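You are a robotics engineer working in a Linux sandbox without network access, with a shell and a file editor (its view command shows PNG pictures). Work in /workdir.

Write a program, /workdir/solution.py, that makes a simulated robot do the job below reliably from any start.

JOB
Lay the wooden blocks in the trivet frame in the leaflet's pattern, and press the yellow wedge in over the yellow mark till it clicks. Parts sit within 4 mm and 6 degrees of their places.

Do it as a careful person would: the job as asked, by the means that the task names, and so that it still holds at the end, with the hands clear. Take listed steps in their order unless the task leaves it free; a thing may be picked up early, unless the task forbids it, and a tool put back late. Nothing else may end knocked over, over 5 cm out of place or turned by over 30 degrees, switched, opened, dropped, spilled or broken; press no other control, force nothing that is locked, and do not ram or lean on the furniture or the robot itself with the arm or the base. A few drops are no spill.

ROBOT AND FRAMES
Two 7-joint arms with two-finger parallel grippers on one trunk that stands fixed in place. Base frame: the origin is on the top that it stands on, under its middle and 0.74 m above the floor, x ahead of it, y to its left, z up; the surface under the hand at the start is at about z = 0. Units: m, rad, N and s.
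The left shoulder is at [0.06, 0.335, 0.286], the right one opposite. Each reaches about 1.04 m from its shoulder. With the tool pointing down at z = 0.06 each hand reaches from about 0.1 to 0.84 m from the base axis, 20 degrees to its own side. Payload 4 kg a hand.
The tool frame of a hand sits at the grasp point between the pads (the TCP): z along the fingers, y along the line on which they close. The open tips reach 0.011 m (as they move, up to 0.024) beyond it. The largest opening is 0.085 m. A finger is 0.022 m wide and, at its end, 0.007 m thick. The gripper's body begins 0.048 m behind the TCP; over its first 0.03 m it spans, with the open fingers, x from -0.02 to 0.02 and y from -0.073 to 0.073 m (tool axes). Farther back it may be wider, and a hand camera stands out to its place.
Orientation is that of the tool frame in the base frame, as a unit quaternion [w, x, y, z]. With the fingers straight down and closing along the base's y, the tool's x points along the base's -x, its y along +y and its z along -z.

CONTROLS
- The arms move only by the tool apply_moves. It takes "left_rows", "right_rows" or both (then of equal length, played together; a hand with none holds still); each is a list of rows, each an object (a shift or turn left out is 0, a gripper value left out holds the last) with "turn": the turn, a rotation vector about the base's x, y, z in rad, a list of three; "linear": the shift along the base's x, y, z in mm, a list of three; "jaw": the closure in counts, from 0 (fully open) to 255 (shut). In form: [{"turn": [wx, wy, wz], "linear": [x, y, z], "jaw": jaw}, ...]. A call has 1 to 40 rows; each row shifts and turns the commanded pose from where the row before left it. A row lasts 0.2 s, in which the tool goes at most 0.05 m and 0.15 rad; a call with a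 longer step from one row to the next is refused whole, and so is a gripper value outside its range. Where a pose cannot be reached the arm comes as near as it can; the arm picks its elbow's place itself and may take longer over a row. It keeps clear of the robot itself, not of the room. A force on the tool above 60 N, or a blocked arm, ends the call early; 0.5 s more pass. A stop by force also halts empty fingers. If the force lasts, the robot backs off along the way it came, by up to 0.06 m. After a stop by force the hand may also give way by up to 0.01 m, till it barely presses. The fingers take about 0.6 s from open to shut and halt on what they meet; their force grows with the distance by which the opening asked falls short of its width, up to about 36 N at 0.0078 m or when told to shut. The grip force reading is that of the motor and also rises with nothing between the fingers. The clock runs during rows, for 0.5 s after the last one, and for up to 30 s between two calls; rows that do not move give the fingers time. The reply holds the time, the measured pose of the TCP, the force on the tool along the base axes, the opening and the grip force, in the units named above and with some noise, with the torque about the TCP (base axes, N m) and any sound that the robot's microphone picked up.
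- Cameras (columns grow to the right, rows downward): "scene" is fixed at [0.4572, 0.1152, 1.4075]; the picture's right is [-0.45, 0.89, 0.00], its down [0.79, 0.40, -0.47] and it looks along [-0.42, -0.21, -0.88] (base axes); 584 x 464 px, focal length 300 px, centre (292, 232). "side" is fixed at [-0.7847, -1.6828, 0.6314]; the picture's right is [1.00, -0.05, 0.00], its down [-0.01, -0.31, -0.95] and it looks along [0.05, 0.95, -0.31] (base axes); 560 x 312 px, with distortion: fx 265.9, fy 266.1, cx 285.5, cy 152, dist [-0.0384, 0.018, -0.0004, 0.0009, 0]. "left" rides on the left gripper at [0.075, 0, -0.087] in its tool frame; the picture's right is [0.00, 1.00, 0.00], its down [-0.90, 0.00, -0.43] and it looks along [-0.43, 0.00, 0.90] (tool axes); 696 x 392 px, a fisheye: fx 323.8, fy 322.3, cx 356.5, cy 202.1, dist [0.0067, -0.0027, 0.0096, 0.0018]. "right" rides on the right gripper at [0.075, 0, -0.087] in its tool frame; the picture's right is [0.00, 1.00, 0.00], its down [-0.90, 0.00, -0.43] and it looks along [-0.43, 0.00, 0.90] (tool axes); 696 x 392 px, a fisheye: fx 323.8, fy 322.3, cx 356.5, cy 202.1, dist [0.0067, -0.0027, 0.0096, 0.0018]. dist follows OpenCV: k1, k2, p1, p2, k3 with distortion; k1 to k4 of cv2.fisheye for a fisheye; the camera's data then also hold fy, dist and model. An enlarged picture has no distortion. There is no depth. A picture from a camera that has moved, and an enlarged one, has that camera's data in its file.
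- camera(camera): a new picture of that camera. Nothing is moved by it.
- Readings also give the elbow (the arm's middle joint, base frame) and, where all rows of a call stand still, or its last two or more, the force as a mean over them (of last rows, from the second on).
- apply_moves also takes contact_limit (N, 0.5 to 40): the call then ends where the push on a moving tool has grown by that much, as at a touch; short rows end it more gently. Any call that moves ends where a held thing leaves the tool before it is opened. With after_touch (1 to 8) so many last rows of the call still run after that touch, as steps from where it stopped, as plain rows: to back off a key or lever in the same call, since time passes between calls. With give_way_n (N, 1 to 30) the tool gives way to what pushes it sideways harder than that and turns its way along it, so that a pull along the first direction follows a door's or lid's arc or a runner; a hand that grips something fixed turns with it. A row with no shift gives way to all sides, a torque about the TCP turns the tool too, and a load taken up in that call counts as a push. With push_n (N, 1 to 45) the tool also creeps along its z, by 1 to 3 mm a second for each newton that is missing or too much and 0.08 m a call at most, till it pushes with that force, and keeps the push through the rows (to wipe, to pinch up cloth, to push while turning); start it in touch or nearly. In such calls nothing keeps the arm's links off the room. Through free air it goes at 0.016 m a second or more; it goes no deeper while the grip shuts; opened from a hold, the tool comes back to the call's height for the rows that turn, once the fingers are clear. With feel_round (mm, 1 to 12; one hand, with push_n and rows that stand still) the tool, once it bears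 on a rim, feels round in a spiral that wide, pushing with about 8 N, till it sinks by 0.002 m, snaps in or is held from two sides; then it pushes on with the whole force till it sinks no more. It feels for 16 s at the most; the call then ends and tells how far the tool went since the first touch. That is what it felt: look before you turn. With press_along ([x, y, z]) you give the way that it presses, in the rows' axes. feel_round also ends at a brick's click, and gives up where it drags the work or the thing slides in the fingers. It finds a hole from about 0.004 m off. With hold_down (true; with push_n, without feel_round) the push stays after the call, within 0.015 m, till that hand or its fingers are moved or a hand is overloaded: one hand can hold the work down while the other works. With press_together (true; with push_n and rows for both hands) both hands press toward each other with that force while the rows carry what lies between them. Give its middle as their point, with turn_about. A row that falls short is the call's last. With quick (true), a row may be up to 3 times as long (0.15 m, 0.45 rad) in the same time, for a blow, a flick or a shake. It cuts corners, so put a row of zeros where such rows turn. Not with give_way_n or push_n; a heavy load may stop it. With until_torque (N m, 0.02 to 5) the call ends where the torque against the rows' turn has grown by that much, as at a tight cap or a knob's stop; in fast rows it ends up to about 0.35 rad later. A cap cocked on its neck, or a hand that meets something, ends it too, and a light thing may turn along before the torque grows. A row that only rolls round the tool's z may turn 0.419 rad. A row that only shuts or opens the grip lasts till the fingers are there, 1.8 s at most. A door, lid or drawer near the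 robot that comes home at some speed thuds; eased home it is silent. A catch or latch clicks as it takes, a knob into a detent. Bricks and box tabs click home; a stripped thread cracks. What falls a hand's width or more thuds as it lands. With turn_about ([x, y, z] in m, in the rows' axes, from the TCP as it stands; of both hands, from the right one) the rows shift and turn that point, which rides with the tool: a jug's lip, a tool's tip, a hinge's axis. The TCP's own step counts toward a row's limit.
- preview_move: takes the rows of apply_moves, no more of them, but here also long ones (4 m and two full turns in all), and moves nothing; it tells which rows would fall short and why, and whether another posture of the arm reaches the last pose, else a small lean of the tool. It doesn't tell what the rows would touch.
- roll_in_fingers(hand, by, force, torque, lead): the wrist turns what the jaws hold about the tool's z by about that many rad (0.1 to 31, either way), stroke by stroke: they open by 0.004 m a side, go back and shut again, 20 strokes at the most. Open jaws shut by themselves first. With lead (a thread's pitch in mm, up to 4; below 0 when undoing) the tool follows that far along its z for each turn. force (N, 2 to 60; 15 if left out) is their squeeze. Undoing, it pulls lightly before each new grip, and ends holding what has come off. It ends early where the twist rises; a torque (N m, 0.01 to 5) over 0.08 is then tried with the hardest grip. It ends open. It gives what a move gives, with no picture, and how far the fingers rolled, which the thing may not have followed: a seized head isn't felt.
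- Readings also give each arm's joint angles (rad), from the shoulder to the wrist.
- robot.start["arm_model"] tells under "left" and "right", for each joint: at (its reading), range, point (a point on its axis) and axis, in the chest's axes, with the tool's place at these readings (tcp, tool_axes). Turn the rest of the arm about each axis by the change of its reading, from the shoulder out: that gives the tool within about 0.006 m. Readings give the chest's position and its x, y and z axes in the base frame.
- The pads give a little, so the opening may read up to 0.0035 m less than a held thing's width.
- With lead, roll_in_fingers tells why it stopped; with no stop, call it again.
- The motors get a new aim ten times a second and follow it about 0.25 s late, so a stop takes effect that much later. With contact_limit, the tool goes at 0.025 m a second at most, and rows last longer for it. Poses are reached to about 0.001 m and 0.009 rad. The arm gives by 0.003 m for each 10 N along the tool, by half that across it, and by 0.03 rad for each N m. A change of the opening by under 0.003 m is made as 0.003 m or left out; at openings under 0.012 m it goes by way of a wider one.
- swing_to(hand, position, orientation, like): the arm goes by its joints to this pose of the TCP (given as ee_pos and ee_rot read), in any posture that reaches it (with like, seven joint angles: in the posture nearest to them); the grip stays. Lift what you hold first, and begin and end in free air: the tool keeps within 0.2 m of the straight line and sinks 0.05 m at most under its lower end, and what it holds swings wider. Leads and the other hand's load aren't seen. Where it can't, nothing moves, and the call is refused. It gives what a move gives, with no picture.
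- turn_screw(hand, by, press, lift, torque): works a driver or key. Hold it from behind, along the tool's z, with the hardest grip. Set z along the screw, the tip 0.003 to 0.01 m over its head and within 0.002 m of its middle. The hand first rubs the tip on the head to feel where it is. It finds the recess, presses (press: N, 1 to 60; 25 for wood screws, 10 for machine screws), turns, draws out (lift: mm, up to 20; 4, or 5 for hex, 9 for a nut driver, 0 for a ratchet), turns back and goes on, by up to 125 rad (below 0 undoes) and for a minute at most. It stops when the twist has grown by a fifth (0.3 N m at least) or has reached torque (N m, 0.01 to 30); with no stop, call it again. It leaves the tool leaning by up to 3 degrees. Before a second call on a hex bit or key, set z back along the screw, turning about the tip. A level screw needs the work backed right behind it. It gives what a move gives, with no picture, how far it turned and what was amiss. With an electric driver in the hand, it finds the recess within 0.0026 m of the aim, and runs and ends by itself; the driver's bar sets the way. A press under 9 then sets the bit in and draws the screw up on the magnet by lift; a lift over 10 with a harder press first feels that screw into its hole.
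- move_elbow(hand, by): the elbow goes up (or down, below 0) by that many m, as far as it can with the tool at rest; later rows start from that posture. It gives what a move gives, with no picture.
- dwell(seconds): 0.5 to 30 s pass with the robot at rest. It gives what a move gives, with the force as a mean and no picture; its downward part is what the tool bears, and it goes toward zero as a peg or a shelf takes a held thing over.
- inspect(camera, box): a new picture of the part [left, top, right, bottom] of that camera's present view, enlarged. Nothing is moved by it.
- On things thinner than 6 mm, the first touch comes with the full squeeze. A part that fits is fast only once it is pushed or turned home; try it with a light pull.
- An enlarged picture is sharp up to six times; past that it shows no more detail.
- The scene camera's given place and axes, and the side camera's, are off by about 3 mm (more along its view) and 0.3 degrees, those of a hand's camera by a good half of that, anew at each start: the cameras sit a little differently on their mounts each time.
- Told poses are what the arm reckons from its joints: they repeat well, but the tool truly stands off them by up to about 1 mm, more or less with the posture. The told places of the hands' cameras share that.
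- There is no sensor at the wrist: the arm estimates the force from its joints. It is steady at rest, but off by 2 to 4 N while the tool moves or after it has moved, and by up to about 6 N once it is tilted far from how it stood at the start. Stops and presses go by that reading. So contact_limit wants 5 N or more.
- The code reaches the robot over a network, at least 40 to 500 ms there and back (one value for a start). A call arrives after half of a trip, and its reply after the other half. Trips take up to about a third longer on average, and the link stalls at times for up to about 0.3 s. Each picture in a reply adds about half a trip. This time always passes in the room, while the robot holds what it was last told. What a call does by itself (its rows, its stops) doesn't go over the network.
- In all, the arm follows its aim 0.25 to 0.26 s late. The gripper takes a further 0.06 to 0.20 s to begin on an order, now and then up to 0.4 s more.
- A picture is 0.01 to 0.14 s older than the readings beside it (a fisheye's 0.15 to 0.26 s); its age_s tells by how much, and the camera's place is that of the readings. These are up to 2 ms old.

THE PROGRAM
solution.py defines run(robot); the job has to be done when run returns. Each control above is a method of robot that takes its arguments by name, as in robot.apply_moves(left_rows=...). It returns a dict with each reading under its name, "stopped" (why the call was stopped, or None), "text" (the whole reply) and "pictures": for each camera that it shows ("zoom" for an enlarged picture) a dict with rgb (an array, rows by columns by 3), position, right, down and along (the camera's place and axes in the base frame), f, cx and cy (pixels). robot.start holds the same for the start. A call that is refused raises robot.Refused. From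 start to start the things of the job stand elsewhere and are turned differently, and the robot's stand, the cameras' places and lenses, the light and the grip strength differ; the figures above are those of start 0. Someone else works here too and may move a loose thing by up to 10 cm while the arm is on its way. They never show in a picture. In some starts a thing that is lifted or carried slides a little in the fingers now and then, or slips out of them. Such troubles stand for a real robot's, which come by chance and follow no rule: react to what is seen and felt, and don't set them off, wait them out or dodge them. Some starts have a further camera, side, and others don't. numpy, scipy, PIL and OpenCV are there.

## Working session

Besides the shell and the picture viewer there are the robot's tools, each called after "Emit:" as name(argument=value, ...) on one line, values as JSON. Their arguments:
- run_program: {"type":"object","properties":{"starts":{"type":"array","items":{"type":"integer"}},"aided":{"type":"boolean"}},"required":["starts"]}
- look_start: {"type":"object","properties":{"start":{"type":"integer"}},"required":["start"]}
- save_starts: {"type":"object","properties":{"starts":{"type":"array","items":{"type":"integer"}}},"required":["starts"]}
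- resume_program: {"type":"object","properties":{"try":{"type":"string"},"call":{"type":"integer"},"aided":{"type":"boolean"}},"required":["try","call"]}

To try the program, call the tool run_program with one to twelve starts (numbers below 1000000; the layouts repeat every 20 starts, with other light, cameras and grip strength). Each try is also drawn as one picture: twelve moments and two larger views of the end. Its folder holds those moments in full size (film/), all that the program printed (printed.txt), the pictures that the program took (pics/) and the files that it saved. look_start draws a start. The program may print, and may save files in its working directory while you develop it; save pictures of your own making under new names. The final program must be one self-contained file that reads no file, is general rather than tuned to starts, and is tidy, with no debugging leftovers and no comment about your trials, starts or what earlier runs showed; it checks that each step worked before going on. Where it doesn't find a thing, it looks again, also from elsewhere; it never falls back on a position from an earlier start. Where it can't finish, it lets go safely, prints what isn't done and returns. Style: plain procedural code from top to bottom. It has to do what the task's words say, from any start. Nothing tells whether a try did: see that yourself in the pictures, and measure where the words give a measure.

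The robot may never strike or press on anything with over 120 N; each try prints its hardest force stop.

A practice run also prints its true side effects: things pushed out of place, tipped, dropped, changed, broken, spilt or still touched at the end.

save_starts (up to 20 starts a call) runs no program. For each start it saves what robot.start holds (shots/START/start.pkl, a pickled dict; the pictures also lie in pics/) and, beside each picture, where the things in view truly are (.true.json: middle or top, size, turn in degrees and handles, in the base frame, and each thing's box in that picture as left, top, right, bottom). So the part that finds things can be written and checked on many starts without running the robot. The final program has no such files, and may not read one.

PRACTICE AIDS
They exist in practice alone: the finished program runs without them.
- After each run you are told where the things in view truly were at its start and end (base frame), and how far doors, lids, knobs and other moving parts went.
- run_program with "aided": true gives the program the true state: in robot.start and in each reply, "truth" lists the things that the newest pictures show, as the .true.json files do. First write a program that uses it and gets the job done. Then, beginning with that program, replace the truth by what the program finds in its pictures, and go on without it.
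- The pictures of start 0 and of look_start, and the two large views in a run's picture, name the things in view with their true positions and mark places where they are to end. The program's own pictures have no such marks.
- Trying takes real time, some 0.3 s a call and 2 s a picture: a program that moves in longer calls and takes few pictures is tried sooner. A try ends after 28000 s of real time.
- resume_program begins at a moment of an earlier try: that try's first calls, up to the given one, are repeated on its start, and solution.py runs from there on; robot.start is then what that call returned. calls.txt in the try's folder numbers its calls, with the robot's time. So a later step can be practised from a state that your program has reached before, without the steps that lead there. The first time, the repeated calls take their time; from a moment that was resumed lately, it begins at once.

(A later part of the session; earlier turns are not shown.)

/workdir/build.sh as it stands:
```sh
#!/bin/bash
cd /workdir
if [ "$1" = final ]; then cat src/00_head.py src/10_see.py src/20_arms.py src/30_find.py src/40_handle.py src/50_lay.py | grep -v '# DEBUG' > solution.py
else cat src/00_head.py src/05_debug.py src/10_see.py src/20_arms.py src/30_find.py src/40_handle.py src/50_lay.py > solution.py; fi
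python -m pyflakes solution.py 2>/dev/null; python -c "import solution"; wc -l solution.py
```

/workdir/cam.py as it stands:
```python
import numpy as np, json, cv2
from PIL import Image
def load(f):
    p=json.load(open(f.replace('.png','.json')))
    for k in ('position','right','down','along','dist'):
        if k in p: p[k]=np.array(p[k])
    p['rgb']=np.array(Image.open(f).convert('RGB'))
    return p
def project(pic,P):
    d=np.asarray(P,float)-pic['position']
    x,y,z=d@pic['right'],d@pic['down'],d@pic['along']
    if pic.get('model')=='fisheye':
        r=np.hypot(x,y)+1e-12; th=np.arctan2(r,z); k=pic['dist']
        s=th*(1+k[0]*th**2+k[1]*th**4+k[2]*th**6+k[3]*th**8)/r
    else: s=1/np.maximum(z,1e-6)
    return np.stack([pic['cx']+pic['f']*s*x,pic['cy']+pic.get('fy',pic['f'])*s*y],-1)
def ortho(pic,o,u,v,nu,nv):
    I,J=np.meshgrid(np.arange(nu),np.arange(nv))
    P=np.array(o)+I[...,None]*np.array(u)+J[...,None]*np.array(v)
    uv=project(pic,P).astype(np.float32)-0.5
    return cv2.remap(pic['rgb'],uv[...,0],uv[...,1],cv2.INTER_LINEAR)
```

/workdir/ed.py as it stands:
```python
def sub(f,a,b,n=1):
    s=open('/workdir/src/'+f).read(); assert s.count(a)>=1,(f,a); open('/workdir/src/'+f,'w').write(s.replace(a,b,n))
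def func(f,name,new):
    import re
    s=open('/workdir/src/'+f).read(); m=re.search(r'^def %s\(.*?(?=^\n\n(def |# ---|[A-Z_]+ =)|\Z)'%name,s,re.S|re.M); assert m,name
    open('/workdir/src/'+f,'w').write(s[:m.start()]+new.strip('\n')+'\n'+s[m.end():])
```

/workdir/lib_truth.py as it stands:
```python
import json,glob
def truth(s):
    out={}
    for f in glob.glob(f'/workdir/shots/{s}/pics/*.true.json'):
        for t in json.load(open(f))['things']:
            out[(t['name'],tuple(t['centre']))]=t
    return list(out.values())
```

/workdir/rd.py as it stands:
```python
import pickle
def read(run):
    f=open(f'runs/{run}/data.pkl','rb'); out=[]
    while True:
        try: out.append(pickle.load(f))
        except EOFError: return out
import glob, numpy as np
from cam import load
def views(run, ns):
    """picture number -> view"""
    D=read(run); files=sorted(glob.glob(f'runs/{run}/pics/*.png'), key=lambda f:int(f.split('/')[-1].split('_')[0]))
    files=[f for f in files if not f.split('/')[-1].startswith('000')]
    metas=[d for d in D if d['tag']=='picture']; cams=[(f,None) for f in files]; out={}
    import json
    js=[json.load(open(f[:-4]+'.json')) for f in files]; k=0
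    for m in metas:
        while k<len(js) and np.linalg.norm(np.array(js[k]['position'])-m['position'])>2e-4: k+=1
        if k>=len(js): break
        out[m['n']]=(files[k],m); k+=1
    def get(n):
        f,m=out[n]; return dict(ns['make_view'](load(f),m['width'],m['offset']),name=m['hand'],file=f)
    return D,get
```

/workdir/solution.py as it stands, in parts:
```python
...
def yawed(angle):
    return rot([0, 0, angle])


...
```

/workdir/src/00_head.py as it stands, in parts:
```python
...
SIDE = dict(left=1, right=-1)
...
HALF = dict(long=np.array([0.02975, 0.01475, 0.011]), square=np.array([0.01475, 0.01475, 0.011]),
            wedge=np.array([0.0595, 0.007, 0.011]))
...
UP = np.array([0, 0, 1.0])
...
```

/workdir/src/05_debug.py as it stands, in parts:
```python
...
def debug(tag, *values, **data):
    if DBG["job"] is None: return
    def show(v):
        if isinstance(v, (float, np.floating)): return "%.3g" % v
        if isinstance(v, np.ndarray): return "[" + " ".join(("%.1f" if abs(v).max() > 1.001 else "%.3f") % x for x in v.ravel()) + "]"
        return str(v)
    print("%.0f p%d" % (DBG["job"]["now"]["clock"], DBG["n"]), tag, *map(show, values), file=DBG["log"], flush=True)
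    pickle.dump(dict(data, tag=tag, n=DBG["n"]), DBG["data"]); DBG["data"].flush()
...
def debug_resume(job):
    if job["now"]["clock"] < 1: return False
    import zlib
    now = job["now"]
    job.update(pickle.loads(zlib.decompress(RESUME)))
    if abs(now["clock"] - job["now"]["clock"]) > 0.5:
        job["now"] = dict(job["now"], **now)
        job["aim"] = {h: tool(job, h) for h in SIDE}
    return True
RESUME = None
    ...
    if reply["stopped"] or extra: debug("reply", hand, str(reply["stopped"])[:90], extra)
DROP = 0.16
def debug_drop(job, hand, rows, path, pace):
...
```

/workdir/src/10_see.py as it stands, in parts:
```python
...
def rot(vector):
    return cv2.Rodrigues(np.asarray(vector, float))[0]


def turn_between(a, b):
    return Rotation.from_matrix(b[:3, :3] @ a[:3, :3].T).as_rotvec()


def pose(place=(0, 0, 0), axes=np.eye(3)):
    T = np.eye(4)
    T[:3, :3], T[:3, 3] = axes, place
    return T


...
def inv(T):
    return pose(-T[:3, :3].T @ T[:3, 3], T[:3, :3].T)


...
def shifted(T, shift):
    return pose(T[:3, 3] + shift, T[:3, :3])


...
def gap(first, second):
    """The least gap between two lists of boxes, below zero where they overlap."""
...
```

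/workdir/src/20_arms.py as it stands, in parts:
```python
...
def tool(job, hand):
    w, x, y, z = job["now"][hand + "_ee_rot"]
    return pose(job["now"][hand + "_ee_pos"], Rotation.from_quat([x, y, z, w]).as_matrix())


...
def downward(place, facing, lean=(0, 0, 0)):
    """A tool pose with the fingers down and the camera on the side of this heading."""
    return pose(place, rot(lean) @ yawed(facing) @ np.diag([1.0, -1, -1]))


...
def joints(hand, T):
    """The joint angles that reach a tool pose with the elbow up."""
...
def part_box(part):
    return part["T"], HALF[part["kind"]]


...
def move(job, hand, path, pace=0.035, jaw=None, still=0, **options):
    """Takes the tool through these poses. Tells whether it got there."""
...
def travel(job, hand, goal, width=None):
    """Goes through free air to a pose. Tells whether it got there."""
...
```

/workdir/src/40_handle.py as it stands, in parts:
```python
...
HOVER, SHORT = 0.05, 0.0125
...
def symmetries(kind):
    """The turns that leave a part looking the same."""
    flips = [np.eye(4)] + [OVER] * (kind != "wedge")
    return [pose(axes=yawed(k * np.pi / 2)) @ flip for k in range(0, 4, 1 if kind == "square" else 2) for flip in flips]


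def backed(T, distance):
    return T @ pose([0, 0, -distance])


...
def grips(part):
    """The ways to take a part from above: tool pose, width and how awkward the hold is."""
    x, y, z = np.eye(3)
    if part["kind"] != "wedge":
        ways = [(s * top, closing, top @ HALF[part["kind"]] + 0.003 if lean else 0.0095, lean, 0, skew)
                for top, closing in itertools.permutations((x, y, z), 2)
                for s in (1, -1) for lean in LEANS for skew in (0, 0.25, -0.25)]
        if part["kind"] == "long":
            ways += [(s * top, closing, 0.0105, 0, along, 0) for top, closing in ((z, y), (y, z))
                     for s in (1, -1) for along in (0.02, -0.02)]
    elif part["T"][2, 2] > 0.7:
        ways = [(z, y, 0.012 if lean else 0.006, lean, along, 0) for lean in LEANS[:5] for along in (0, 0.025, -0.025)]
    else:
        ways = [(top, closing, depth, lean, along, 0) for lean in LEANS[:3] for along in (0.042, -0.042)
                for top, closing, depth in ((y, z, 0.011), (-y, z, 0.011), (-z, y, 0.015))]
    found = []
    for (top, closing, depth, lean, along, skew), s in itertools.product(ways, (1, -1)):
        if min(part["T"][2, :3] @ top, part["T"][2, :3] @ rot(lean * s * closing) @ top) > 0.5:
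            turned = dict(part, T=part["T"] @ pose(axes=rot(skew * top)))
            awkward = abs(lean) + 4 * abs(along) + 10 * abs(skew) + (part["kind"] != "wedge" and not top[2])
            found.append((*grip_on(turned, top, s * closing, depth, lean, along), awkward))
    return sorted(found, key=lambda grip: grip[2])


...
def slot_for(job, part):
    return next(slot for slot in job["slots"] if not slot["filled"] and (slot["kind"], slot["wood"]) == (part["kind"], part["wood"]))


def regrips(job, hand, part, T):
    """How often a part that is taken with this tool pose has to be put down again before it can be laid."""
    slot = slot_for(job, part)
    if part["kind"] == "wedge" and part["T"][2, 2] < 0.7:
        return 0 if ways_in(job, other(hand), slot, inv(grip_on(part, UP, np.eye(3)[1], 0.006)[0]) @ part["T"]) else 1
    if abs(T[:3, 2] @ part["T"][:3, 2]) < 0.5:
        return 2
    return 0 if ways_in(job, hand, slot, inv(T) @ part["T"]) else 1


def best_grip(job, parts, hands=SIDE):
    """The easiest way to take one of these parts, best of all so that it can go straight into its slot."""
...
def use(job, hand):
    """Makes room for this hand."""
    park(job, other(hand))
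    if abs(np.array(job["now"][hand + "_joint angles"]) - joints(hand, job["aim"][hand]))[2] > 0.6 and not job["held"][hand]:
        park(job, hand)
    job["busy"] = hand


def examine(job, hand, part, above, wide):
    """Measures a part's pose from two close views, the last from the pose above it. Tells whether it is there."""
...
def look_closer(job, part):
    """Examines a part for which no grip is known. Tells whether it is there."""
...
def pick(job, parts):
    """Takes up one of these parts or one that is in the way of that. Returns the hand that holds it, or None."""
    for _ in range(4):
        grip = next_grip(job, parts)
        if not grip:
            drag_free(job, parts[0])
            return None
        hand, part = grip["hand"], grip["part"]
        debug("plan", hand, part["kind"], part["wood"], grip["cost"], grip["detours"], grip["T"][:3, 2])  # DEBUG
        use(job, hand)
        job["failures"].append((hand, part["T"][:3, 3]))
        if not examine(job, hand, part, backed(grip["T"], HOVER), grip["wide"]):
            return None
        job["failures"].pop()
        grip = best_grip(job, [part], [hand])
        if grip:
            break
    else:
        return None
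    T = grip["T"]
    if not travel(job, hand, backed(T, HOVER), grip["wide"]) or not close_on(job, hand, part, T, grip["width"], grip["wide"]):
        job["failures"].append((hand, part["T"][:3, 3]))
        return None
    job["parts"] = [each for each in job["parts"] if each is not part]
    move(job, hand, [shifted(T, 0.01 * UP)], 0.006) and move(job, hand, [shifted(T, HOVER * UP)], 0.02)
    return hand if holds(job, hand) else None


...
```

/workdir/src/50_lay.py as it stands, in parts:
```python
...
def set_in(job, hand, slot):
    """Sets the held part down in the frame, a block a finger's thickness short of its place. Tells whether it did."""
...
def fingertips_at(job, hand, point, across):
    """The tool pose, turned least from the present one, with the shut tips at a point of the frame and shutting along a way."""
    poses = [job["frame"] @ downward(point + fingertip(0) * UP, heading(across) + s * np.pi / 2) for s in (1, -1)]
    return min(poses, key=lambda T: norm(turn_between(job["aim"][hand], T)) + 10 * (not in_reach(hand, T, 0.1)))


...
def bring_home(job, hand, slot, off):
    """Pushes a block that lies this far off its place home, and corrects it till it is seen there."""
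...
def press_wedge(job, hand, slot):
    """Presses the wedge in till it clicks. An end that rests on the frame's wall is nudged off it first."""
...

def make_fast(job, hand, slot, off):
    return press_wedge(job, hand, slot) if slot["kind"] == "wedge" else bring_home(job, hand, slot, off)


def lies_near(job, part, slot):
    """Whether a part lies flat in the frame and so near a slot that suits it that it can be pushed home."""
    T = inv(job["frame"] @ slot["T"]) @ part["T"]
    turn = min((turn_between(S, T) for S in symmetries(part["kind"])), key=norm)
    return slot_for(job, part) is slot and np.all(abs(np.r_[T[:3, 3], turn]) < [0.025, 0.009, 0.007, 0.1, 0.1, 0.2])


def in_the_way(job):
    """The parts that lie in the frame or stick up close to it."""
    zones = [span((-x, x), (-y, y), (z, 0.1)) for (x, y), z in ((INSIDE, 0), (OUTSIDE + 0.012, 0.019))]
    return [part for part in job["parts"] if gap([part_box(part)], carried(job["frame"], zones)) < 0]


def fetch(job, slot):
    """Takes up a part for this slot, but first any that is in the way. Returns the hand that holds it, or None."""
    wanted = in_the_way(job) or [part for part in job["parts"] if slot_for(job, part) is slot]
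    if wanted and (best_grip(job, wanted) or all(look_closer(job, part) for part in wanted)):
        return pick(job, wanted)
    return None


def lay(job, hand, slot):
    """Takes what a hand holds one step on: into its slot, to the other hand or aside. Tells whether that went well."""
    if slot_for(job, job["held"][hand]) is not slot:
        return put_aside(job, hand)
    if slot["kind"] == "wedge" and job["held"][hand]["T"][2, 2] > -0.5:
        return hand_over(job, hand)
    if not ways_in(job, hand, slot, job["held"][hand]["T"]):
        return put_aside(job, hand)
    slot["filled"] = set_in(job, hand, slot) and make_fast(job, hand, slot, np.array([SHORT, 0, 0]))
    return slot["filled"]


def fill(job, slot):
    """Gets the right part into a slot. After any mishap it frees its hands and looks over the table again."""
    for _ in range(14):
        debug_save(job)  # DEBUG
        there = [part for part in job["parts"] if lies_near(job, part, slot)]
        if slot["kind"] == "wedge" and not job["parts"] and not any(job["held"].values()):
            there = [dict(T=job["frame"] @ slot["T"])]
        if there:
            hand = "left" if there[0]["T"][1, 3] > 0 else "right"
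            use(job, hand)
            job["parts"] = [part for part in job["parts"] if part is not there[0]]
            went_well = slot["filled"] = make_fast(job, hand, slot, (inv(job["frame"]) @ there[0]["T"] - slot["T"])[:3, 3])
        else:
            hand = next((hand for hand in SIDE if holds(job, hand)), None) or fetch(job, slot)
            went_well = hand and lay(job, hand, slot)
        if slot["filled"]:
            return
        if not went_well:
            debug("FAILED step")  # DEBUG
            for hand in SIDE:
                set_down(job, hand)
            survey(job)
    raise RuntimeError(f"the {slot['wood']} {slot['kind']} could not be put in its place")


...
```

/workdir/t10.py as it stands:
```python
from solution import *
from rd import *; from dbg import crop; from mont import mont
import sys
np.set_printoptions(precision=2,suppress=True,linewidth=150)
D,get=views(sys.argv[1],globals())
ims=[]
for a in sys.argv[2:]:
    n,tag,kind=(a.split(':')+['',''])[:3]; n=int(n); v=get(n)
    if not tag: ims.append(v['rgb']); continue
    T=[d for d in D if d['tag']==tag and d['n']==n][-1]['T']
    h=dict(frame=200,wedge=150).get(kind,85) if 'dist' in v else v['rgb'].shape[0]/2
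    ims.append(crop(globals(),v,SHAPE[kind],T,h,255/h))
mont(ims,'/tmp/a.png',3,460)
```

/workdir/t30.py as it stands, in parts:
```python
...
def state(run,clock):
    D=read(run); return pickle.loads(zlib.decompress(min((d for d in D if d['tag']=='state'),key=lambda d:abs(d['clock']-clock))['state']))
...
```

```bash
cd /workdir; python - <<'E'
from ed import *
sub('40_handle.py','''        if part["kind"] == "long":
            ways +=''','''        ways += [(s * y, z, 0.005, 0, 0, 0) for s in (1, -1)] + [(s * x, z, 0.005, 0, 0, 0) for s in (1, -1)]
        if part["kind"] == "long":
            ways +=''')
sub('40_handle.py','''(part["kind"] != "wedge" and not top[2])''','''(part["kind"] != "wedge" and not top[2]) + (depth < 0.006)''')
s=open('src/50_lay.py').read()
a=s.index('def lies_near'); b=s.index('def in_the_way')
ln=s[a:b]; s=s[:a]+s[b:]; open('src/50_lay.py','w').write(s)
sub('40_handle.py','def regrips(','''def lies_near(job, part):
    """Whether a part lies flat in the frame and so near the slot that is next that it can be pushed home."""
    slot = next(slot for slot in job["slots"] if not slot["filled"])
    T = inv(job["frame"] @ slot["T"]) @ part["T"]
    turn = min((turn_between(S, T) for S in symmetries(part["kind"])), key=norm)
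    return slot_for(job, part) is slot and np.all(abs(np.r_[T[:3, 3], turn]) < [0.025, 0.009, 0.007, 0.1, 0.1, 0.2])


def regrips(''')
sub('40_handle.py','''        if not examine(job, hand, part, backed(grip["T"], HOVER), grip["wide"]):
            return None''','''        if not examine(job, hand, part, backed(grip["T"], HOVER), grip["wide"]) or lies_near(job, part):
            return None''')
sub('50_lay.py','''def make_fast(job, hand, slot, off):
    return press_wedge(job, hand, slot) if slot["kind"] == "wedge" else bring_home(job, hand, slot, off)
''','''def feel_top(job, hand, point):
    """How far above a point of the frame the shut fingertips meet something; they go little deeper than that point."""
    top = fingertips_at(job, hand, point, np.eye(3)[0])
    if not travel(job, hand, shifted(top, 0.04 * UP), 0):
        return None
    move(job, hand, [shifted(top, -0.008 * UP)], 0.003, still=1, contact_limit=6)
    height = (tool(job, hand) - top)[2, 3]
    debug("felt", height * 1000)  # DEBUG
    move(job, hand, [shifted(top, 0.03 * UP)], 0.01)
    return height


def adopt(job, slot, part):
    """Brings home a part that was found at its slot, if it feels flat there. Tells whether that went well."""
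    hand = min(SIDE, key=lambda hand: abs(joints(hand, downward(part["T"][:3, 3], 0))[3] - 1.8))
    use(job, hand)
    job["parts"] = [each for each in job["parts"] if each is not part]
    if slot["kind"] == "wedge":
        slot["filled"] = press_wedge(job, hand, slot)
        return slot["filled"]
    off = (inv(job["frame"]) @ part["T"] - slot["T"])[:3, 3] * [1, 1, 0]
    height = feel_top(job, hand, slot["T"][:3, 3] + off + HALF[slot["kind"]] * UP)
    if height is None or height < -0.004:
        job["phantoms"] += [part["T"]] * 3
        return False
    if height > 0.004:
        on_its_side = shifted(slot["T"], off + height / 2 * UP) @ pose(axes=rot([np.pi / 2, 0, 0]))
        job["parts"].append(dict(part, T=job["frame"] @ on_its_side))
        return True
    slot["filled"] = bring_home(job, hand, slot, off)
    return slot["filled"]
''')
sub('50_lay.py','''    slot["filled"] = set_in(job, hand, slot) and make_fast(job, hand, slot, np.array([SHORT, 0, 0]))
''','''    if set_in(job, hand, slot):
        slot["filled"] = (press_wedge(job, hand, slot) if slot["kind"] == "wedge"
                          else bring_home(job, hand, slot, np.array([SHORT, 0, 0])))
''')
sub('50_lay.py','''if lies_near(job, part, slot)]''','''if lies_near(job, part)]''')
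sub('50_lay.py','''            hand = "left" if there[0]["T"][1, 3] > 0 else "right"
            use(job, hand)
            job["parts"] = [part for part in job["parts"] if part is not there[0]]
            went_well = slot["filled"] = make_fast(job, hand, slot, (inv(job["frame"]) @ there[0]["T"] - slot["T"])[:3, 3])
''','''            went_well = adopt(job, slot, there[0])
''')
sub('50_lay.py','''            went_well = hand and lay(job, hand, slot)
''','''            went_well = lay(job, hand, slot) if hand else any(lies_near(job, part) for part in job["parts"])
''')
sub('50_lay.py','''    if wanted and (best_grip(job, wanted) or all(look_closer(job, part) for part in wanted)):
''','''    if wanted and (best_grip(job, wanted) or all(look_closer(job, part) and not lies_near(job, part) for part in wanted)):
''')
sub('05_debug.py','DROP = 0.16','DROP = 0.0')
E
./build.sh; cat res.py; grep -n "state" runs/020_start73/log.txt | tail -3; grep -n "state" runs/020_start65/log.txt | sed -n 22,30p
```

```text
1574 solution.py
"""res.py RUN CLOCK: embeds the saved state nearest to CLOCK in solution.py and prints the call to resume from."""
import sys,re
from rd import read
run,clock=sys.argv[1],float(sys.argv[2])
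d=min((d for d in read(run) if d['tag']=='state'),key=lambda d:abs(d['clock']-clock))
s=open('solution.py').read()
s=re.sub(r'RESUME = .*',lambda m:'RESUME = '+repr(d['state']),s,count=1); open('solution.py','w').write(s)
L=open(f'runs/{run}/calls.txt').read().split('\n')
print(d['clock'])
for l in L:
    m=re.search(r'([\d.]+) s',l)
    if m and abs(float(m.group(1))-d['clock'])<0.6: print(l[:150])
249:1293 p168 state 13 1292.70
264:1412 p188 state 13 1412.50
269:1453 p189 state 14 1453.20
245:1192 p158 state 9 1191.80
257:1223 p162 state 10 1223.00
269:1261 p166 state 11 1261.40
279:1319 p175 state 11 1319.20
289:1374 p184 state 11 1374.30
301:1418 p188 state 12 1417.60
310:1450 p191 state 12 1450.50
322:1495 p195 state 13 1494.60
330:1527 p198 state 13 1526.80
```

```bash
cd /workdir; cat > res.py <<'E'
"""res.py RUN:CLOCK ...: embeds the saved states nearest to CLOCK in solution.py and prints the calls to resume from."""
import sys,re
from rd import read
S={}
for a in sys.argv[1:]:
    run,clock=a.split(':'); clock=float(clock)
    d=min((d for d in read(run) if d['tag']=='state'),key=lambda d:abs(d['clock']-clock))
    S[d['clock']]=d['state']; print(run,d['clock'])
    for l in open(f'runs/{run}/calls.txt').read().split('\n'):
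        m=re.search(r'([\d.]+) s',l)
        if m and abs(float(m.group(1))-d['clock'])<0.6: print('   ',l[:150])
s=open('solution.py').read()
s=re.sub(r'RESUME = .*',lambda m:'RESUME = '+repr(S),s,count=1); open('solution.py','w').write(s)
E
python - <<'E'
from ed import *
sub('05_debug.py','zlib.decompress(RESUME)','zlib.decompress(RESUME[min(RESUME, key=lambda c: abs(c - now["clock"]))])')
E
./build.sh; python res.py 020_start73:1412 020_start65:1579 020_start63:1221 020_start62:548
```

```text
1574 solution.py
020_start73 1412.5
    629 1412.5 s apply_moves
    630 1412.8 s camera
020_start65 1578.6
    750 1578.6 s apply_moves
    751 1578.7 s camera
020_start63 1221.1
    630 1221.1 s apply_moves
    631 1221.3 s camera
020_start62 547.8
    251 547.8 s apply_moves
    252 548.1 s camera
```

Emit:
resume_program(try="020_start73", call=630)

```text
start 73: the program ran to its end; ended at 2401 s after 466 calls; force stops 0; side effects: none; picture: runs/021_start73/film.png
truly, at the start (base frame, m): trivet frame middle [0.264, -0.075, 0.019], turned -132.0 degrees; long walnut block middle [0.365, -0.436, 0.021], turned -145.0 degrees; long maple block middle [0.432, -0.289, 0.021], turned 97.0 degrees; long cherry block middle [0.329, -0.349, 0.021], turned 23.0 degrees; square maple block middle [0.147, 0.189, 0.011], turned 9.0 degrees; long cherry block middle [0.397, 0.286, 0.021], turned 156.0 degrees; long walnut block middle [0.452, -0.187, 0.021], turned -106.0 degrees; square maple block middle [0.149, -0.399, 0.011], turned -61.0 degrees; square cherry block middle [0.313, 0.094, 0.021], turned 77.0 degrees; long walnut block middle [0.222, 0.272, 0.021], turned 130.0 degrees; long maple block middle [0.434, -0.378, 0.021], turned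 0.0 degrees; square cherry block middle [0.291, 0.247, 0.021], turned -17.0 degrees; long maple block middle [0.365, 0.11, 0.021], turned -89.0 degrees; long cherry block middle [0.492, -0.007, 0.021], turned 100.0 degrees; long walnut block middle [0.238, -0.426, 0.021], turned 63.0 degrees; locking wedge middle [0.42, -0.08, 0.021], turned 0.0 degrees
truly, at the end (base frame, m): trivet frame middle [0.264, -0.075, 0.019], turned -132.0 degrees; long walnut block middle [0.343, -0.056, 0.029], turned -132.0 degrees; long maple block middle [0.239, -0.082, 0.029], turned -132.0 degrees; long cherry block middle [0.301, -0.058, 0.029], turned 48.0 degrees; square maple block middle [0.331, -0.025, 0.029], turned -42.0 degrees; long cherry block middle [0.263, -0.144, 0.029], turned -132.0 degrees; long walnut block middle [0.261, -0.102, 0.029], turned -132.0 degrees; square maple block middle [0.23, -0.135, 0.029], turned -42.0 degrees; square cherry block middle [0.309, -0.004, 0.029], turned 48.0 degrees; long walnut block middle [0.196, -0.084, 0.029], turned 48.0 degrees; long maple block middle [0.303, -0.1, 0.029], turned 48.0 degrees; square cherry block middle [0.208, -0.115, 0.029], turned -132.0 degrees; long maple block middle [0.276, 0.005, 0.029], turned 48.0 degrees; long cherry block middle [0.237, -0.04, 0.029], turned 48.0 degrees; long walnut block middle [0.279, -0.038, 0.029], turned 48.0 degrees; locking wedge middle [0.203, -0.142, 0.029], turned 48.0 degrees
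filled 15 pictures 126
```

Emit:
resume_program(try="020_start65", call=751)

```text
start 65: the program ran to its end; ended at 1821 s after 103 calls; force stops 0; side effects: none; picture: runs/022_start65/film.png
truly, at the start (base frame, m): trivet frame middle [0.285, -0.13, 0.019], turned -90.0 degrees; long walnut block middle [0.259, -0.516, 0.021], turned -124.0 degrees; long maple block middle [0.459, -0.206, 0.021], turned 90.0 degrees; long cherry block middle [0.296, -0.297, 0.021], turned -113.0 degrees; square maple block middle [0.147, 0.15, 0.011], turned -80.0 degrees; long cherry block middle [0.307, 0.239, 0.021], turned -38.0 degrees; long walnut block middle [0.384, -0.283, 0.021], turned -66.0 degrees; square maple block middle [0.159, -0.316, 0.011], turned 104.0 degrees; square cherry block middle [0.31, 0.037, 0.021], turned 76.0 degrees; long walnut block middle [0.222, 0.233, 0.021], turned -63.0 degrees; long maple block middle [0.394, -0.512, 0.021], turned -106.0 degrees; square cherry block middle [0.296, 0.088, 0.021], turned 1.0 degrees; long maple block middle [0.431, -0.021, 0.021], turned 12.0 degrees; long cherry block middle [0.395, 0.056, 0.021], turned 44.0 degrees; long walnut block middle [0.157, -0.457, 0.011], turned 144.0 degrees; locking wedge middle [0.451, -0.107, 0.017], turned -101.0 degrees
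truly, at the end (base frame, m): trivet frame middle [0.285, -0.13, 0.019], turned -90.0 degrees; long walnut block middle [0.301, -0.152, 0.029], turned -90.0 degrees; long maple block middle [0.271, -0.152, 0.029], turned 90.0 degrees; long cherry block middle [0.241, -0.122, 0.029], turned -90.0 degrees; square maple block middle [0.301, -0.047, 0.029], turned -90.0 degrees; long cherry block middle [0.301, -0.093, 0.029], turned 90.0 degrees; long walnut block middle [0.331, -0.062, 0.029], turned -90.0 degrees; square maple block middle [0.301, -0.197, 0.029], turned 90.0 degrees; square cherry block middle [0.271, -0.047, 0.029], turned 0.0 degrees; long walnut block middle [0.271, -0.092, 0.029], turned -90.0 degrees; long maple block middle [0.241, -0.063, 0.029], turned 90.0 degrees; square cherry block middle [0.271, -0.197, 0.029], turned -90.0 degrees; long maple block middle [0.331, -0.122, 0.029], turned -90.0 degrees; long cherry block middle [0.331, -0.182, 0.029], turned 90.0 degrees; long walnut block middle [0.241, -0.182, 0.029], turned 90.0 degrees; locking wedge middle [0.285, -0.22, 0.029], turned -90.0 degrees
filled 15 pictures 28
```

```bash
cd /workdir; grep -v -E " (frame|slid|colour) " runs/021_start73/log.txt | cut -c1-150; echo; grep -v -E " (frame|slid|colour) " runs/022_start65/log.txt | cut -c1-150
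```

```text
1412 p0 state 13 1412.50
1426 p0 reply left stopped in row 15 (left hand): the force on the tool changed by as much as was asked; the  []
1426 p0 felt 4.55
1427 p0 state 13 1427.30
1427 p0 plan left long walnut 10.7 2 [-0.001 0.003 -1.000]
1433 p2 examine long walnut left [0.189 -0.086 0.034] [0.004 -0.328 0.945] 0.806 [2.5 3.8 2.3]
1449 p2 reply right stopped in row 12 (right hand): the force on the tool changed by as much as was asked; the []
1452 p2 dragged [-0.013 -0.022 0.000] 0
1452 p2 FAILED step
1514 p10 noroute left [0.410 0.330 0.440] [0.370 0.500 0.200]
1543 p19 survey 17 2 [0.265 -0.074 0.018]
1543 p19 state 13 1543.00
1543 p19 plan right long walnut 5.91 1 [0.123 -0.070 -0.990]
1579 p21 examine long walnut right [0.184 -0.091 0.035] [0.030 0.289 0.957] 0.643 [-2.3 -0.2 0.5]
1587 p21 grip 0.0597 [-0.4 -0.4 -1.3]
1593 p22 held 0.914 [-1.9 0.0 4.2] [-0.0 2.1 0.0]
1599 p22 aside [0.401 0.039 0.020]
1601 p22 state 13 1600.80
1601 p22 plan left long walnut 0.864 0 [0.003 -0.002 -1.000]
1613 p24 examine long walnut left [0.397 0.043 0.021] [-0.000 0.000 1.000] 0.893 [-3.2 3.8 0.8]
1620 p24 grip 0.0597 [0.7 1.3 -0.0]
1626 p25 held 0.855 [0.963 -0.229 0.474] [0.1 1.1 -0.0]
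1631 p25 down 9.35 True [-0.2 -2.9 -0.6]
1639 p25 push True [-0.392 -0.150 -0.341] 0
1642 p26 slot 0.471 [0.217 0.095 -0.780] [0.1 -3.5] 1
1647 p26 push True [-0.468 -0.828 -0.545] 0
1650 p27 slot 0.517 [0.215 0.089 -0.782] [-0.5 -5.0] 0
1655 p27 push True [-0.172 -0.543 -0.387] 0
1658 p28 slot 0.472 [0.216 0.098 -0.762] [-1.0 -4.0] 0
1662 p28 push True [-0.217 -0.841 -0.861] 0
1666 p29 slot 0.468 [0.222 0.090 -0.799] [-1.0 -4.0] 0
1670 p29 push True [-0.2 -0.9 -1.3] 0
1674 p30 slot 0.513 [0.213 0.088 -0.766] [-0.5 -4.0] 0
1674 p30 FAILED step
1705 p38 survey 8 2 [0.265 -0.074 0.018]
1705 p38 state 13 1704.70
1728 p38 reply left stopped in row 18 (left hand): the force on the tool changed by as much as was asked; the  []
1728 p38 felt -1.42
1734 p38 push True [1.0 0.0 -1.0] 0
1737 p39 slot 0.575 [0.223 0.094 -0.690] [-1.0 -3.5] 0
1742 p39 push True [0.8 -0.1 -1.2] 0
1745 p40 slot 0.53 [0.217 0.078 -0.745] [-1.0 -4.0] 0
1750 p40 push True [0.881 0.122 -0.830] 0
1753 p41 slot 0.529 [0.221 0.080 -0.803] [-1.5 -3.5] 0
1757 p41 push True [0.825 -0.275 -0.977] 0
1760 p42 slot 0.543 [0.214 0.074 -0.693] [-1.0 -4.0] 0
1765 p42 push True [0.957 0.203 -0.999] 0
1768 p43 slot 0.511 [0.221 0.089 -0.792] [-1.5 -3.5] 0
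1768 p43 FAILED step
1798 p51 survey 8 2 [0.265 -0.074 0.018]
1798 p51 state 13 1797.70
1820 p51 reply left stopped in row 16 (left hand): the force on the tool changed by as much as was asked; the  []
1820 p51 felt -0.691
1825 p51 push True [0.883 0.792 -0.679] 0
1828 p52 slot 0.545 [0.216 0.083 -0.771] [-1.0 -4.0] 0
1833 p52 push True [0.4 1.1 -1.0] 0
1836 p53 slot 0.514 [0.200 0.088 -0.766] [-1.0 -4.0] 0
1841 p53 push True [0.7 1.0 -1.1] 0
1844 p54 slot 0.52 [0.217 0.082 -0.780] [-1.5 -4.0] 0
1849 p54 push True [0.0 0.8 -1.3] 0
1852 p55 slot 0.537 [0.220 0.082 -0.721] [-1.0 -4.0] 0
1856 p55 push True [0.707 0.714 -0.958] 0
1860 p56 slot 0.511 [0.210 0.095 -0.811] [-1.5 -4.0] 0
1860 p56 FAILED step
1891 p64 survey 8 2 [0.266 -0.074 0.018]
1891 p64 state 13 1890.70
1915 p64 reply left stopped in row 17 (left hand): the force on the tool changed by as much as was asked; the  []
1915 p64 felt -1.05
1920 p64 push True [0.8 0.5 -1.1] 0
1924 p65 slot 0.516 [0.223 0.092 -0.717] [-1.0 -4.0] 0
1928 p65 push True [0.230 0.130 -0.974] 0
1931 p66 slot 0.582 [0.205 0.100 -0.805] [-0.5 -3.5] 0
1936 p66 push True [-0.1 0.4 -1.1] 0
1939 p67 slot 0.532 [0.208 0.082 -0.659] [-1.5 -4.0] 0
1944 p67 push True [0.533 0.551 -0.874] 0
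1947 p68 slot 0.538 [0.214 0.095 -0.701] [-1.5 -4.0] 0
1952 p68 push True [0.4 0.4 -1.0] 0
1955 p69 slot 0.559 [0.215 0.081 -0.717] [-1.0 -4.0] 0
1955 p69 FAILED step
1984 p77 survey 8 2 [0.265 -0.074 0.017]
1984 p77 state 13 1984.40
2007 p77 reply left stopped in row 17 (left hand): the force on the tool changed by as much as was asked; the  []
2007 p77 felt -1.13
2012 p77 push True [0.581 0.581 -0.131] 0
2016 p78 slot 0.519 [0.223 0.085 -0.723] [-0.5 -3.5] 0
2020 p78 push True [-0.282 0.625 -0.944] 0
2024 p79 slot 0.507 [0.214 0.085 -0.810] [-1.0 -4.0] 0
2028 p79 push True [-0.337 0.906 -0.539] 0
2032 p80 slot 0.573 [0.197 0.083 -0.605] [-1.0 -3.5] 0
2036 p80 push True [-0.250 0.994 -0.205] 0
2039 p81 slot 0.517 [0.210 0.093 -0.768] [-1.0 -4.0] 0
2044 p81 push True [-0.603 0.980 -0.884] 0
2047 p82 slot 0.53 [0.199 0.076 -0.712] [-0.5 -3.5] 0
2047 p82 FAILED step
2077 p90 survey 8 2 [0.265 -0.074 0.018]
2077 p90 state 13 2076.90
2101 p90 reply left stopped in row 17 (left hand): the force on the tool changed by as much as was asked; the  []
2101 p90 felt -1.08
2106 p90 push True [0.870 -0.455 -0.792] 0
2110 p91 slot 0.56 [0.216 0.085 -0.789] [-1.0 -4.0] 0
2114 p91 push True [-0.084 0.013 -0.892] 0
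2117 p92 slot 0.521 [0.200 0.092 -0.763] [-1.0 -4.0] 0
2122 p92 push True [-0.346 -0.101 -0.939] 0
2125 p93 slot 0.544 [0.210 0.074 -0.731] [-1.0 -4.0] 0
2130 p93 push True [0.311 0.029 -0.954] 0
2133 p94 slot 0.529 [0.201 0.077 -0.734] [-1.0 -4.5] 0
2138 p94 push True [-0.149 0.384 -0.449] 0
2141 p95 slot 0.547 [0.214 0.083 -0.822] [-1.5 -4.5] 0
2141 p95 FAILED step
2170 p103 survey 8 2 [0.266 -0.074 0.018]
2170 p103 state 13 2170.30
2195 p103 reply left stopped in row 18 (left hand): the force on the tool changed by as much as was asked; the  []
2195 p103 felt -1.21
2201 p103 push True [0.8 -0.0 -1.2] 0
2204 p104 slot 0.58 [0.212 0.083 -0.722] [-1.5 -4.5] 0
2209 p104 push True [1.1 -0.6 -0.6] 0
2212 p105 slot 0.554 [0.201 0.084 -0.769] [-1.0 -4.0] 0
2217 p105 push True [0.826 -0.741 -0.578] 0
2220 p106 slot 0.512 [0.207 0.079 -0.763] [-1.0 -4.0] 0
2225 p106 push True [1.7 -0.7 -1.0] 0
2228 p107 slot 0.544 [0.205 0.077 -0.750] [-1.5 -4.5] 0
2232 p107 push True [0.9 -0.3 -1.1] 0
2236 p108 slot 0.531 [0.199 0.069 -0.672] [-1.5 -4.0] 0
2236 p108 FAILED step
2266 p116 survey 8 2 [0.266 -0.074 0.017]
2266 p116 state 13 2266.50
2289 p116 reply left stopped in row 18 (left hand): the force on the tool changed by as much as was asked; the  []
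2289 p116 felt -0.623
2294 p116 push True [0.9 -0.2 -1.2] 0
2297 p117 slot 0.557 [0.204 0.087 -0.639] [-1.0 -3.5] 0
2302 p117 push True [0.0 -0.7 -1.1] 0
2305 p118 slot 0.583 [0.195 0.075 -0.590] [-1.5 -2.5] 0
2310 p118 push True [-0.041 -0.286 -0.557] 0
2313 p119 slot 0.576 [0.211 0.079 -0.694] [-1.0 -2.5] 0
2313 p119 state 14 2313.20
2313 p119 plan left wedge yellow 0.277 0 [0.266 0.235 -0.935]
2319 p121 examine wedge yellow left [0.417 -0.080 0.022] [-0.000 0.000 1.000] 0.879 [-3.8 -1.0 -10.2]
2327 p121 grip 0.0136 [0.342 -0.320 -0.682]
2332 p122 held 0.776 [0.351 -0.092 0.413] [0.029 0.479 0.007]
2336 p122 down 6.35 True [0.3 0.0 1.1]
2342 p123 slot 0.963 [-0.3 -0.4 5.9] [-4.0 -1.6 0.3]
2350 p123 push True [-0.6 0.2 -1.9] 0
2355 p124 slot 0.97 [-0.3 -0.4 6.1] [-3.6 -1.2 0.5]
2364 p124 push True [0.024 0.343 -0.211] 0
2369 p125 slot 0.975 [-0.2 -0.4 6.0] [-3.9 -1.1 0.4]
2377 p125 push True [0.370 -0.082 -0.495] 0
2382 p126 slot 0.977 [-0.7 0.4 5.1] [-0.394 0.473 0.298]
2387 p126 reply left stopped in row 8 (left hand): the force on the tool changed by as much as was asked; the c []
2387 p126 press 1.77 [0.2, -0.6, 2.3] False
2389 p126 press 0.573 [-2.5, 0.4, 6.7] False
2391 p126 press 0.273 [-3.4, 2.1, 12.3] False
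2393 p126 reply left None ['heard: snap']
2393 p126 press -0.427 [-3.6, 6.0, 17.5] True

1579 p0 state 13 1578.60
1592 p0 felt -7.39
1593 p0 FAILED step
1593 p0 noroute left [0.239 -0.179 0.094] [0.310 0.460 0.310]
1645 p7 noroute left [0.410 0.330 0.440] [0.370 0.500 0.200]
1673 p16 survey 16 2 [0.284 -0.130 0.018]
1673 p16 state 13 1672.60
1673 p16 plan left long walnut 1.16 0 [0.000 -0.000 -1.000]
1715 p18 examine long walnut left [0.310 -0.120 0.051] [-0.000 -0.000 1.000] 0.82 [1.6 -1.5 -0.8]
1721 p18 grip 0.0601 [-0.062 -0.801 -0.351]
1726 p19 held 0.865 [-0.061 -0.287 0.615] [0.057 0.416 -0.066]
1730 p19 down 9.4 True [0.486 -0.069 -0.587]
1737 p19 push True [1.1 -0.1 -0.8] 0
1740 p20 slot 0.525 [0.3 0.1 -1.2] [1.5 0.0] 0
1740 p20 state 14 1739.70
1740 p20 plan left wedge yellow 0.837 0 [-0.000 -0.000 -1.000]
1745 p22 examine wedge yellow left [0.453 -0.108 0.018] [0.000 1.000 0.000] 0.691 [2.3 -1.3 1.3]
1753 p22 grip 0.0212 [0.631 -0.778 -0.899]
1772 p23 offer 0.921 [-0.3 -0.1 -1.3] [0.079 -0.967 -0.975]
1776 p23 grip 0.0137 [-0.483 0.394 -0.298]
1787 p23 state 14 1787.40
1794 p24 held 0.814 [-0.323 0.073 0.075] [-0.007 0.458 -0.018]
1797 p24 down 6.75 True [-0.707 -0.735 0.090]
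1802 p25 slot 0.963 [0.6 -0.8 5.5] [-3.8 -0.2 0.4]
1804 p26 slot 0.967 [0.5 -0.8 5.5] [-3.9 0.1 0.4]
1806 p27 slot 0.966 [0.4 -0.8 5.6] [-4.1 0.9 0.4]
1808 p28 slot 0.965 [0.4 -0.8 5.5] [-4.2 0.5 0.4]
1811 p28 press -0.943 [0.2, 1.1, 3.1] False
1813 p28 press -1.14 [-0.4, 0.7, 11.2] False
1815 p28 reply right None ['heard: snap']
1815 p28 press -2.14 [-1.4, 0.0, 17.4] True
```

Emit:
resume_program(try="020_start63", call=631)

```text
start 63: the program ran to its end; ended at 1789 s after 206 calls; force stops 0; side effects: none; picture: runs/023_start63/film.png
truly, at the start (base frame, m): trivet frame middle [0.285, 0.07, 0.019], turned -90.0 degrees; long walnut block middle [0.358, -0.285, 0.021], turned 77.0 degrees; long maple block middle [0.365, -0.12, 0.021], turned -93.0 degrees; long cherry block middle [0.309, -0.12, 0.021], turned -95.0 degrees; square maple block middle [0.145, 0.396, 0.011], turned 143.0 degrees; long cherry block middle [0.427, 0.382, 0.021], turned 39.0 degrees; long walnut block middle [0.449, -0.132, 0.021], turned 154.0 degrees; square maple block middle [0.259, -0.303, 0.021], turned -58.0 degrees; square cherry block middle [0.282, 0.307, 0.021], turned -37.0 degrees; long walnut block middle [0.173, 0.24, 0.016], turned -109.0 degrees; long maple block middle [0.435, -0.231, 0.021], turned 18.0 degrees; square cherry block middle [0.296, 0.386, 0.021], turned 79.0 degrees; long maple block middle [0.468, 0.249, 0.021], turned -2.0 degrees; long cherry block middle [0.419, 0.177, 0.021], turned -151.0 degrees; long walnut block middle [0.245, -0.131, 0.021], turned -97.0 degrees; locking wedge middle [0.449, 0.002, 0.017], turned -129.0 degrees
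truly, at the end (base frame, m): trivet frame middle [0.285, 0.07, 0.019], turned -90.0 degrees; long walnut block middle [0.271, 0.108, 0.029], turned 90.0 degrees; long maple block middle [0.24, 0.137, 0.029], turned -89.0 degrees; long cherry block middle [0.3, 0.107, 0.029], turned -90.0 degrees; square maple block middle [0.301, 0.002, 0.029], turned 90.0 degrees; long cherry block middle [0.241, 0.077, 0.029], turned -89.0 degrees; long walnut block middle [0.331, 0.138, 0.029], turned -90.0 degrees; square maple block middle [0.301, 0.153, 0.029], turned -90.0 degrees; square cherry block middle [0.271, 0.002, 0.029], turned 0.0 degrees; long walnut block middle [0.24, 0.017, 0.029], turned -89.0 degrees; long maple block middle [0.271, 0.048, 0.029], turned 90.0 degrees; square cherry block middle [0.27, 0.152, 0.029], turned -90.0 degrees; long maple block middle [0.331, 0.077, 0.029], turned -90.0 degrees; long cherry block middle [0.331, 0.017, 0.029], turned 90.0 degrees; long walnut block middle [0.301, 0.047, 0.029], turned -90.0 degrees; locking wedge middle [0.285, -0.02, 0.029], turned -90.0 degrees
filled 15 pictures 68
```

```bash
cd /workdir; python - <<'E'
from solution import *
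from rd import *
np.set_printoptions(precision=4,suppress=True)
D=read('021_start73')
F=pose([.264,-.075,.018],yawed(np.radians(-132)))
for d in D:
    if d['tag']=='frame' and d['n'] in (25,26,27,28,39,40,119,122,123,124,125,126): T=inv(F)@d['T']; print(d['n'],T[:3,3]*1000,np.degrees(turn_between(np.eye(4),T)).round(2))
E
python t10.py 021_start73 28:slot:long 28:frame:frame 123:slot:wedge;  grep -v -E " (frame|slid|colour) " runs/023_start63/log.txt | cut -c1-150
```

```text
25 [0.3942 1.6676 0.1248] [-0.14  0.14  0.04]
26 [1.0389 0.3275 0.0457] [-0.13  0.16 -0.52]
27 [0.6093 1.941  0.07  ] [-0.1   0.2  -0.44]
28 [0.7078 1.0075 0.2596] [-0.05  0.31 -0.27]
39 [ 0.82    0.9297 -0.3533] [ 0.04  0.07 -0.19]
40 [ 1.1225  1.153  -0.2876] [ 0.09  0.16 -0.28]
119 [ 1.6233 -0.8712 -2.2821] [ 0.15 -0.16 -0.4 ]
122 [ 1.0685 -1.9436 -2.3153] [ 0.09 -0.17 -0.26]
123 [ 0.8735 -1.9497 -2.2817] [ 0.08 -0.18 -0.38]
124 [ 0.957  -1.867  -2.2757] [ 0.05 -0.19 -0.36]
125 [ 0.7331 -1.8621 -2.1818] [ 0.05 -0.18 -0.36]
126 [ 1.1172 -1.8878 -2.1037] [ 0.04 -0.19 -0.36]
1221 p0 state 13 1221.10
1233 p0 felt -7.41
1235 p0 FAILED step
1326 p18 survey 18 2 [0.284 0.068 0.019]
1326 p18 state 13 1325.90
1326 p18 plan left long walnut 1.18 0 [0.536 0.103 -0.838]
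1367 p20 examine long walnut left [0.550 -0.075 0.018] [0.003 -0.569 0.822] 0.569 [8.3 1.7 -8.3]
1393 p20 reply right stopped in row 12 (right hand): the force on the tool changed by as much as was asked; the []
1396 p20 dragged [-0.022 -0.012 0.000] 0
1396 p20 FAILED step
1486 p38 survey 18 2 [0.284 0.068 0.019]
1486 p38 state 13 1486.50
1486 p38 plan left long walnut 1.16 0 [0.540 0.165 -0.825]
1528 p40 examine long walnut left [0.553 -0.076 0.018] [0.004 0.959 0.285] 0.523 [8.7 0.5 -8.9]
1528 p40 FAILED step
1621 p58 survey 18 2 [0.284 0.068 0.019]
1621 p58 state 13 1620.90
1621 p58 plan left long walnut 0.956 0 [-0.000 0.000 -1.000]
1661 p60 examine long walnut left [0.329 0.076 0.050] [0.000 0.000 1.000] 0.89 [1.4 -0.4 2.5]
1668 p60 grip 0.0601 [0.738 -0.223 -0.074]
1672 p61 held 0.778 [-0.584 0.225 0.314] [-0.050 -0.290 0.013]
1677 p61 down 9.43 True [0.1 1.4 -0.0]
1684 p61 push True [-0.1 1.7 -0.8] 0
1687 p62 slot 0.536 [0.3 0.2 -1.2] [1.5 -0.5] 0
1687 p62 state 14 1686.70
1687 p62 plan left wedge yellow 0.642 0 [0.000 0.000 -1.000]
1701 p64 examine wedge yellow left [0.448 0.001 0.018] [-0.000 1.000 0.000] 0.706 [-0.1 -1.1 2.9]
1710 p64 grip 0.0213 [-0.202 0.066 -0.481]
1728 p65 offer 0.874 [-1.0 0.0 -1.1] [-0.1 -1.3 -0.9]
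1732 p65 grip 0.0135 [-2.4 0.2 -0.7]
1744 p65 state 14 1744.10
1752 p66 held 0.787 [0.162 0.003 0.207] [0.020 0.501 -0.072]
1756 p66 down 6.72 True [0.294 0.282 0.472]
1761 p67 slot 0.954 [0.0 0.8 5.5] [3.3 -0.6 -0.1]
1768 p67 push True [0.398 0.678 0.700] 0
1773 p68 slot 0.955 [0.4 -0.2 2.5] [-0.249 -0.002 0.099]
1777 p68 press -0.999 [-1.9, -0.6, 4.0] False
1779 p68 press -1.1 [-2.5, -1.8, 10.9] False
1781 p68 reply right None ['heard: snap']
1781 p68 press -2 [-2.1, -3.4, 16.1] True
```

View /tmp/a.png

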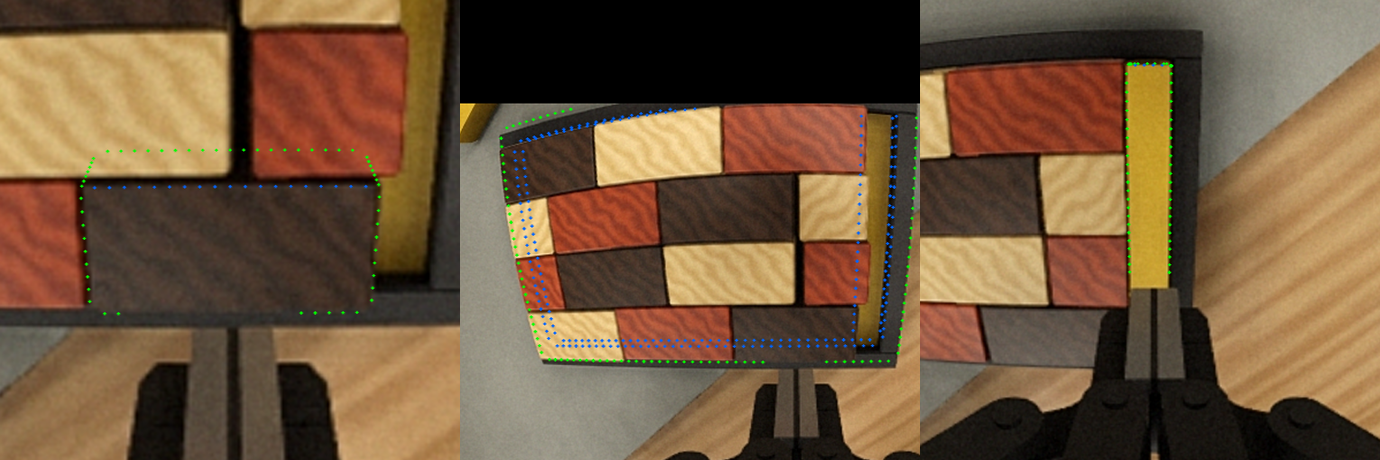

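```bash
cd /workdir; python t10.py 023_start63 19:examine:long 20:examine:long 17 2>&1 | tail -1; python t10.py 023_start63 19 20:examine:long 16; python - <<'E'
from t30 import *
from lib_truth import truth
import glob,os
for r in sorted(glob.glob('runs/017_*')+glob.glob('runs/02[0]_*')):
    run=os.path.basename(r); job=state(run,0); B,h=job['leaflet'][0]
    g=sorted((gap([part_box(p)],job['leaflet']),) for p in job['parts'])[0][0]
    # front face foot on the table
    T=B@pose([0,0,h[2]]); s=-T[2,3]/T[2,1]; foot=T[:3,3]+s*T[:3,1]
    print(run,foot,round(g,3))
E
```

```text
IndexError: list index out of range
017_start21 [ 0.55 -0.01  0.  ] 0.048
017_start23 [0.56 0.06 0.  ] 0.046
017_start24 [0.56 0.08 0.  ] 0.055
017_start26 [0.55 0.11 0.  ] 0.042
017_start27 [ 0.54 -0.05  0.  ] 0.056
017_start28 [ 0.55 -0.07  0.  ] 0.038
017_start30 [0.53 0.   0.  ] 0.042
017_start31 [ 0.56 -0.03  0.  ] 0.047
017_start34 [ 0.54 -0.12  0.  ] 0.07
017_start38 [0.55 0.07 0.  ] 0.037
017_start39 [ 0.56 -0.08  0.  ] 0.048
017_start57 [0.5  0.01 0.  ] 0.035
020_start46 [0.55 0.11 0.  ] 0.043
020_start48 [ 0.55 -0.07  0.  ] 0.038
020_start54 [ 0.54 -0.12  0.  ] 0.07
020_start55 [ 0.51 -0.05  0.  ] 0.036
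020_start58 [0.55 0.07 0.  ] 0.036
020_start60 [ 0.54 -0.03  0.  ] 0.042
020_start62 [ 0.54 -0.08  0.  ] 0.035
020_start63 [0.56 0.06 0.  ] 0.05
020_start65 [ 0.55 -0.14  0.  ] 0.039
020_start73 [ 0.55 -0.09  0.  ] 0.042
020_start76 [ 0.55 -0.04  0.  ] 0.04
020_start79 [ 0.55 -0.08  0.  ] 0.047
```

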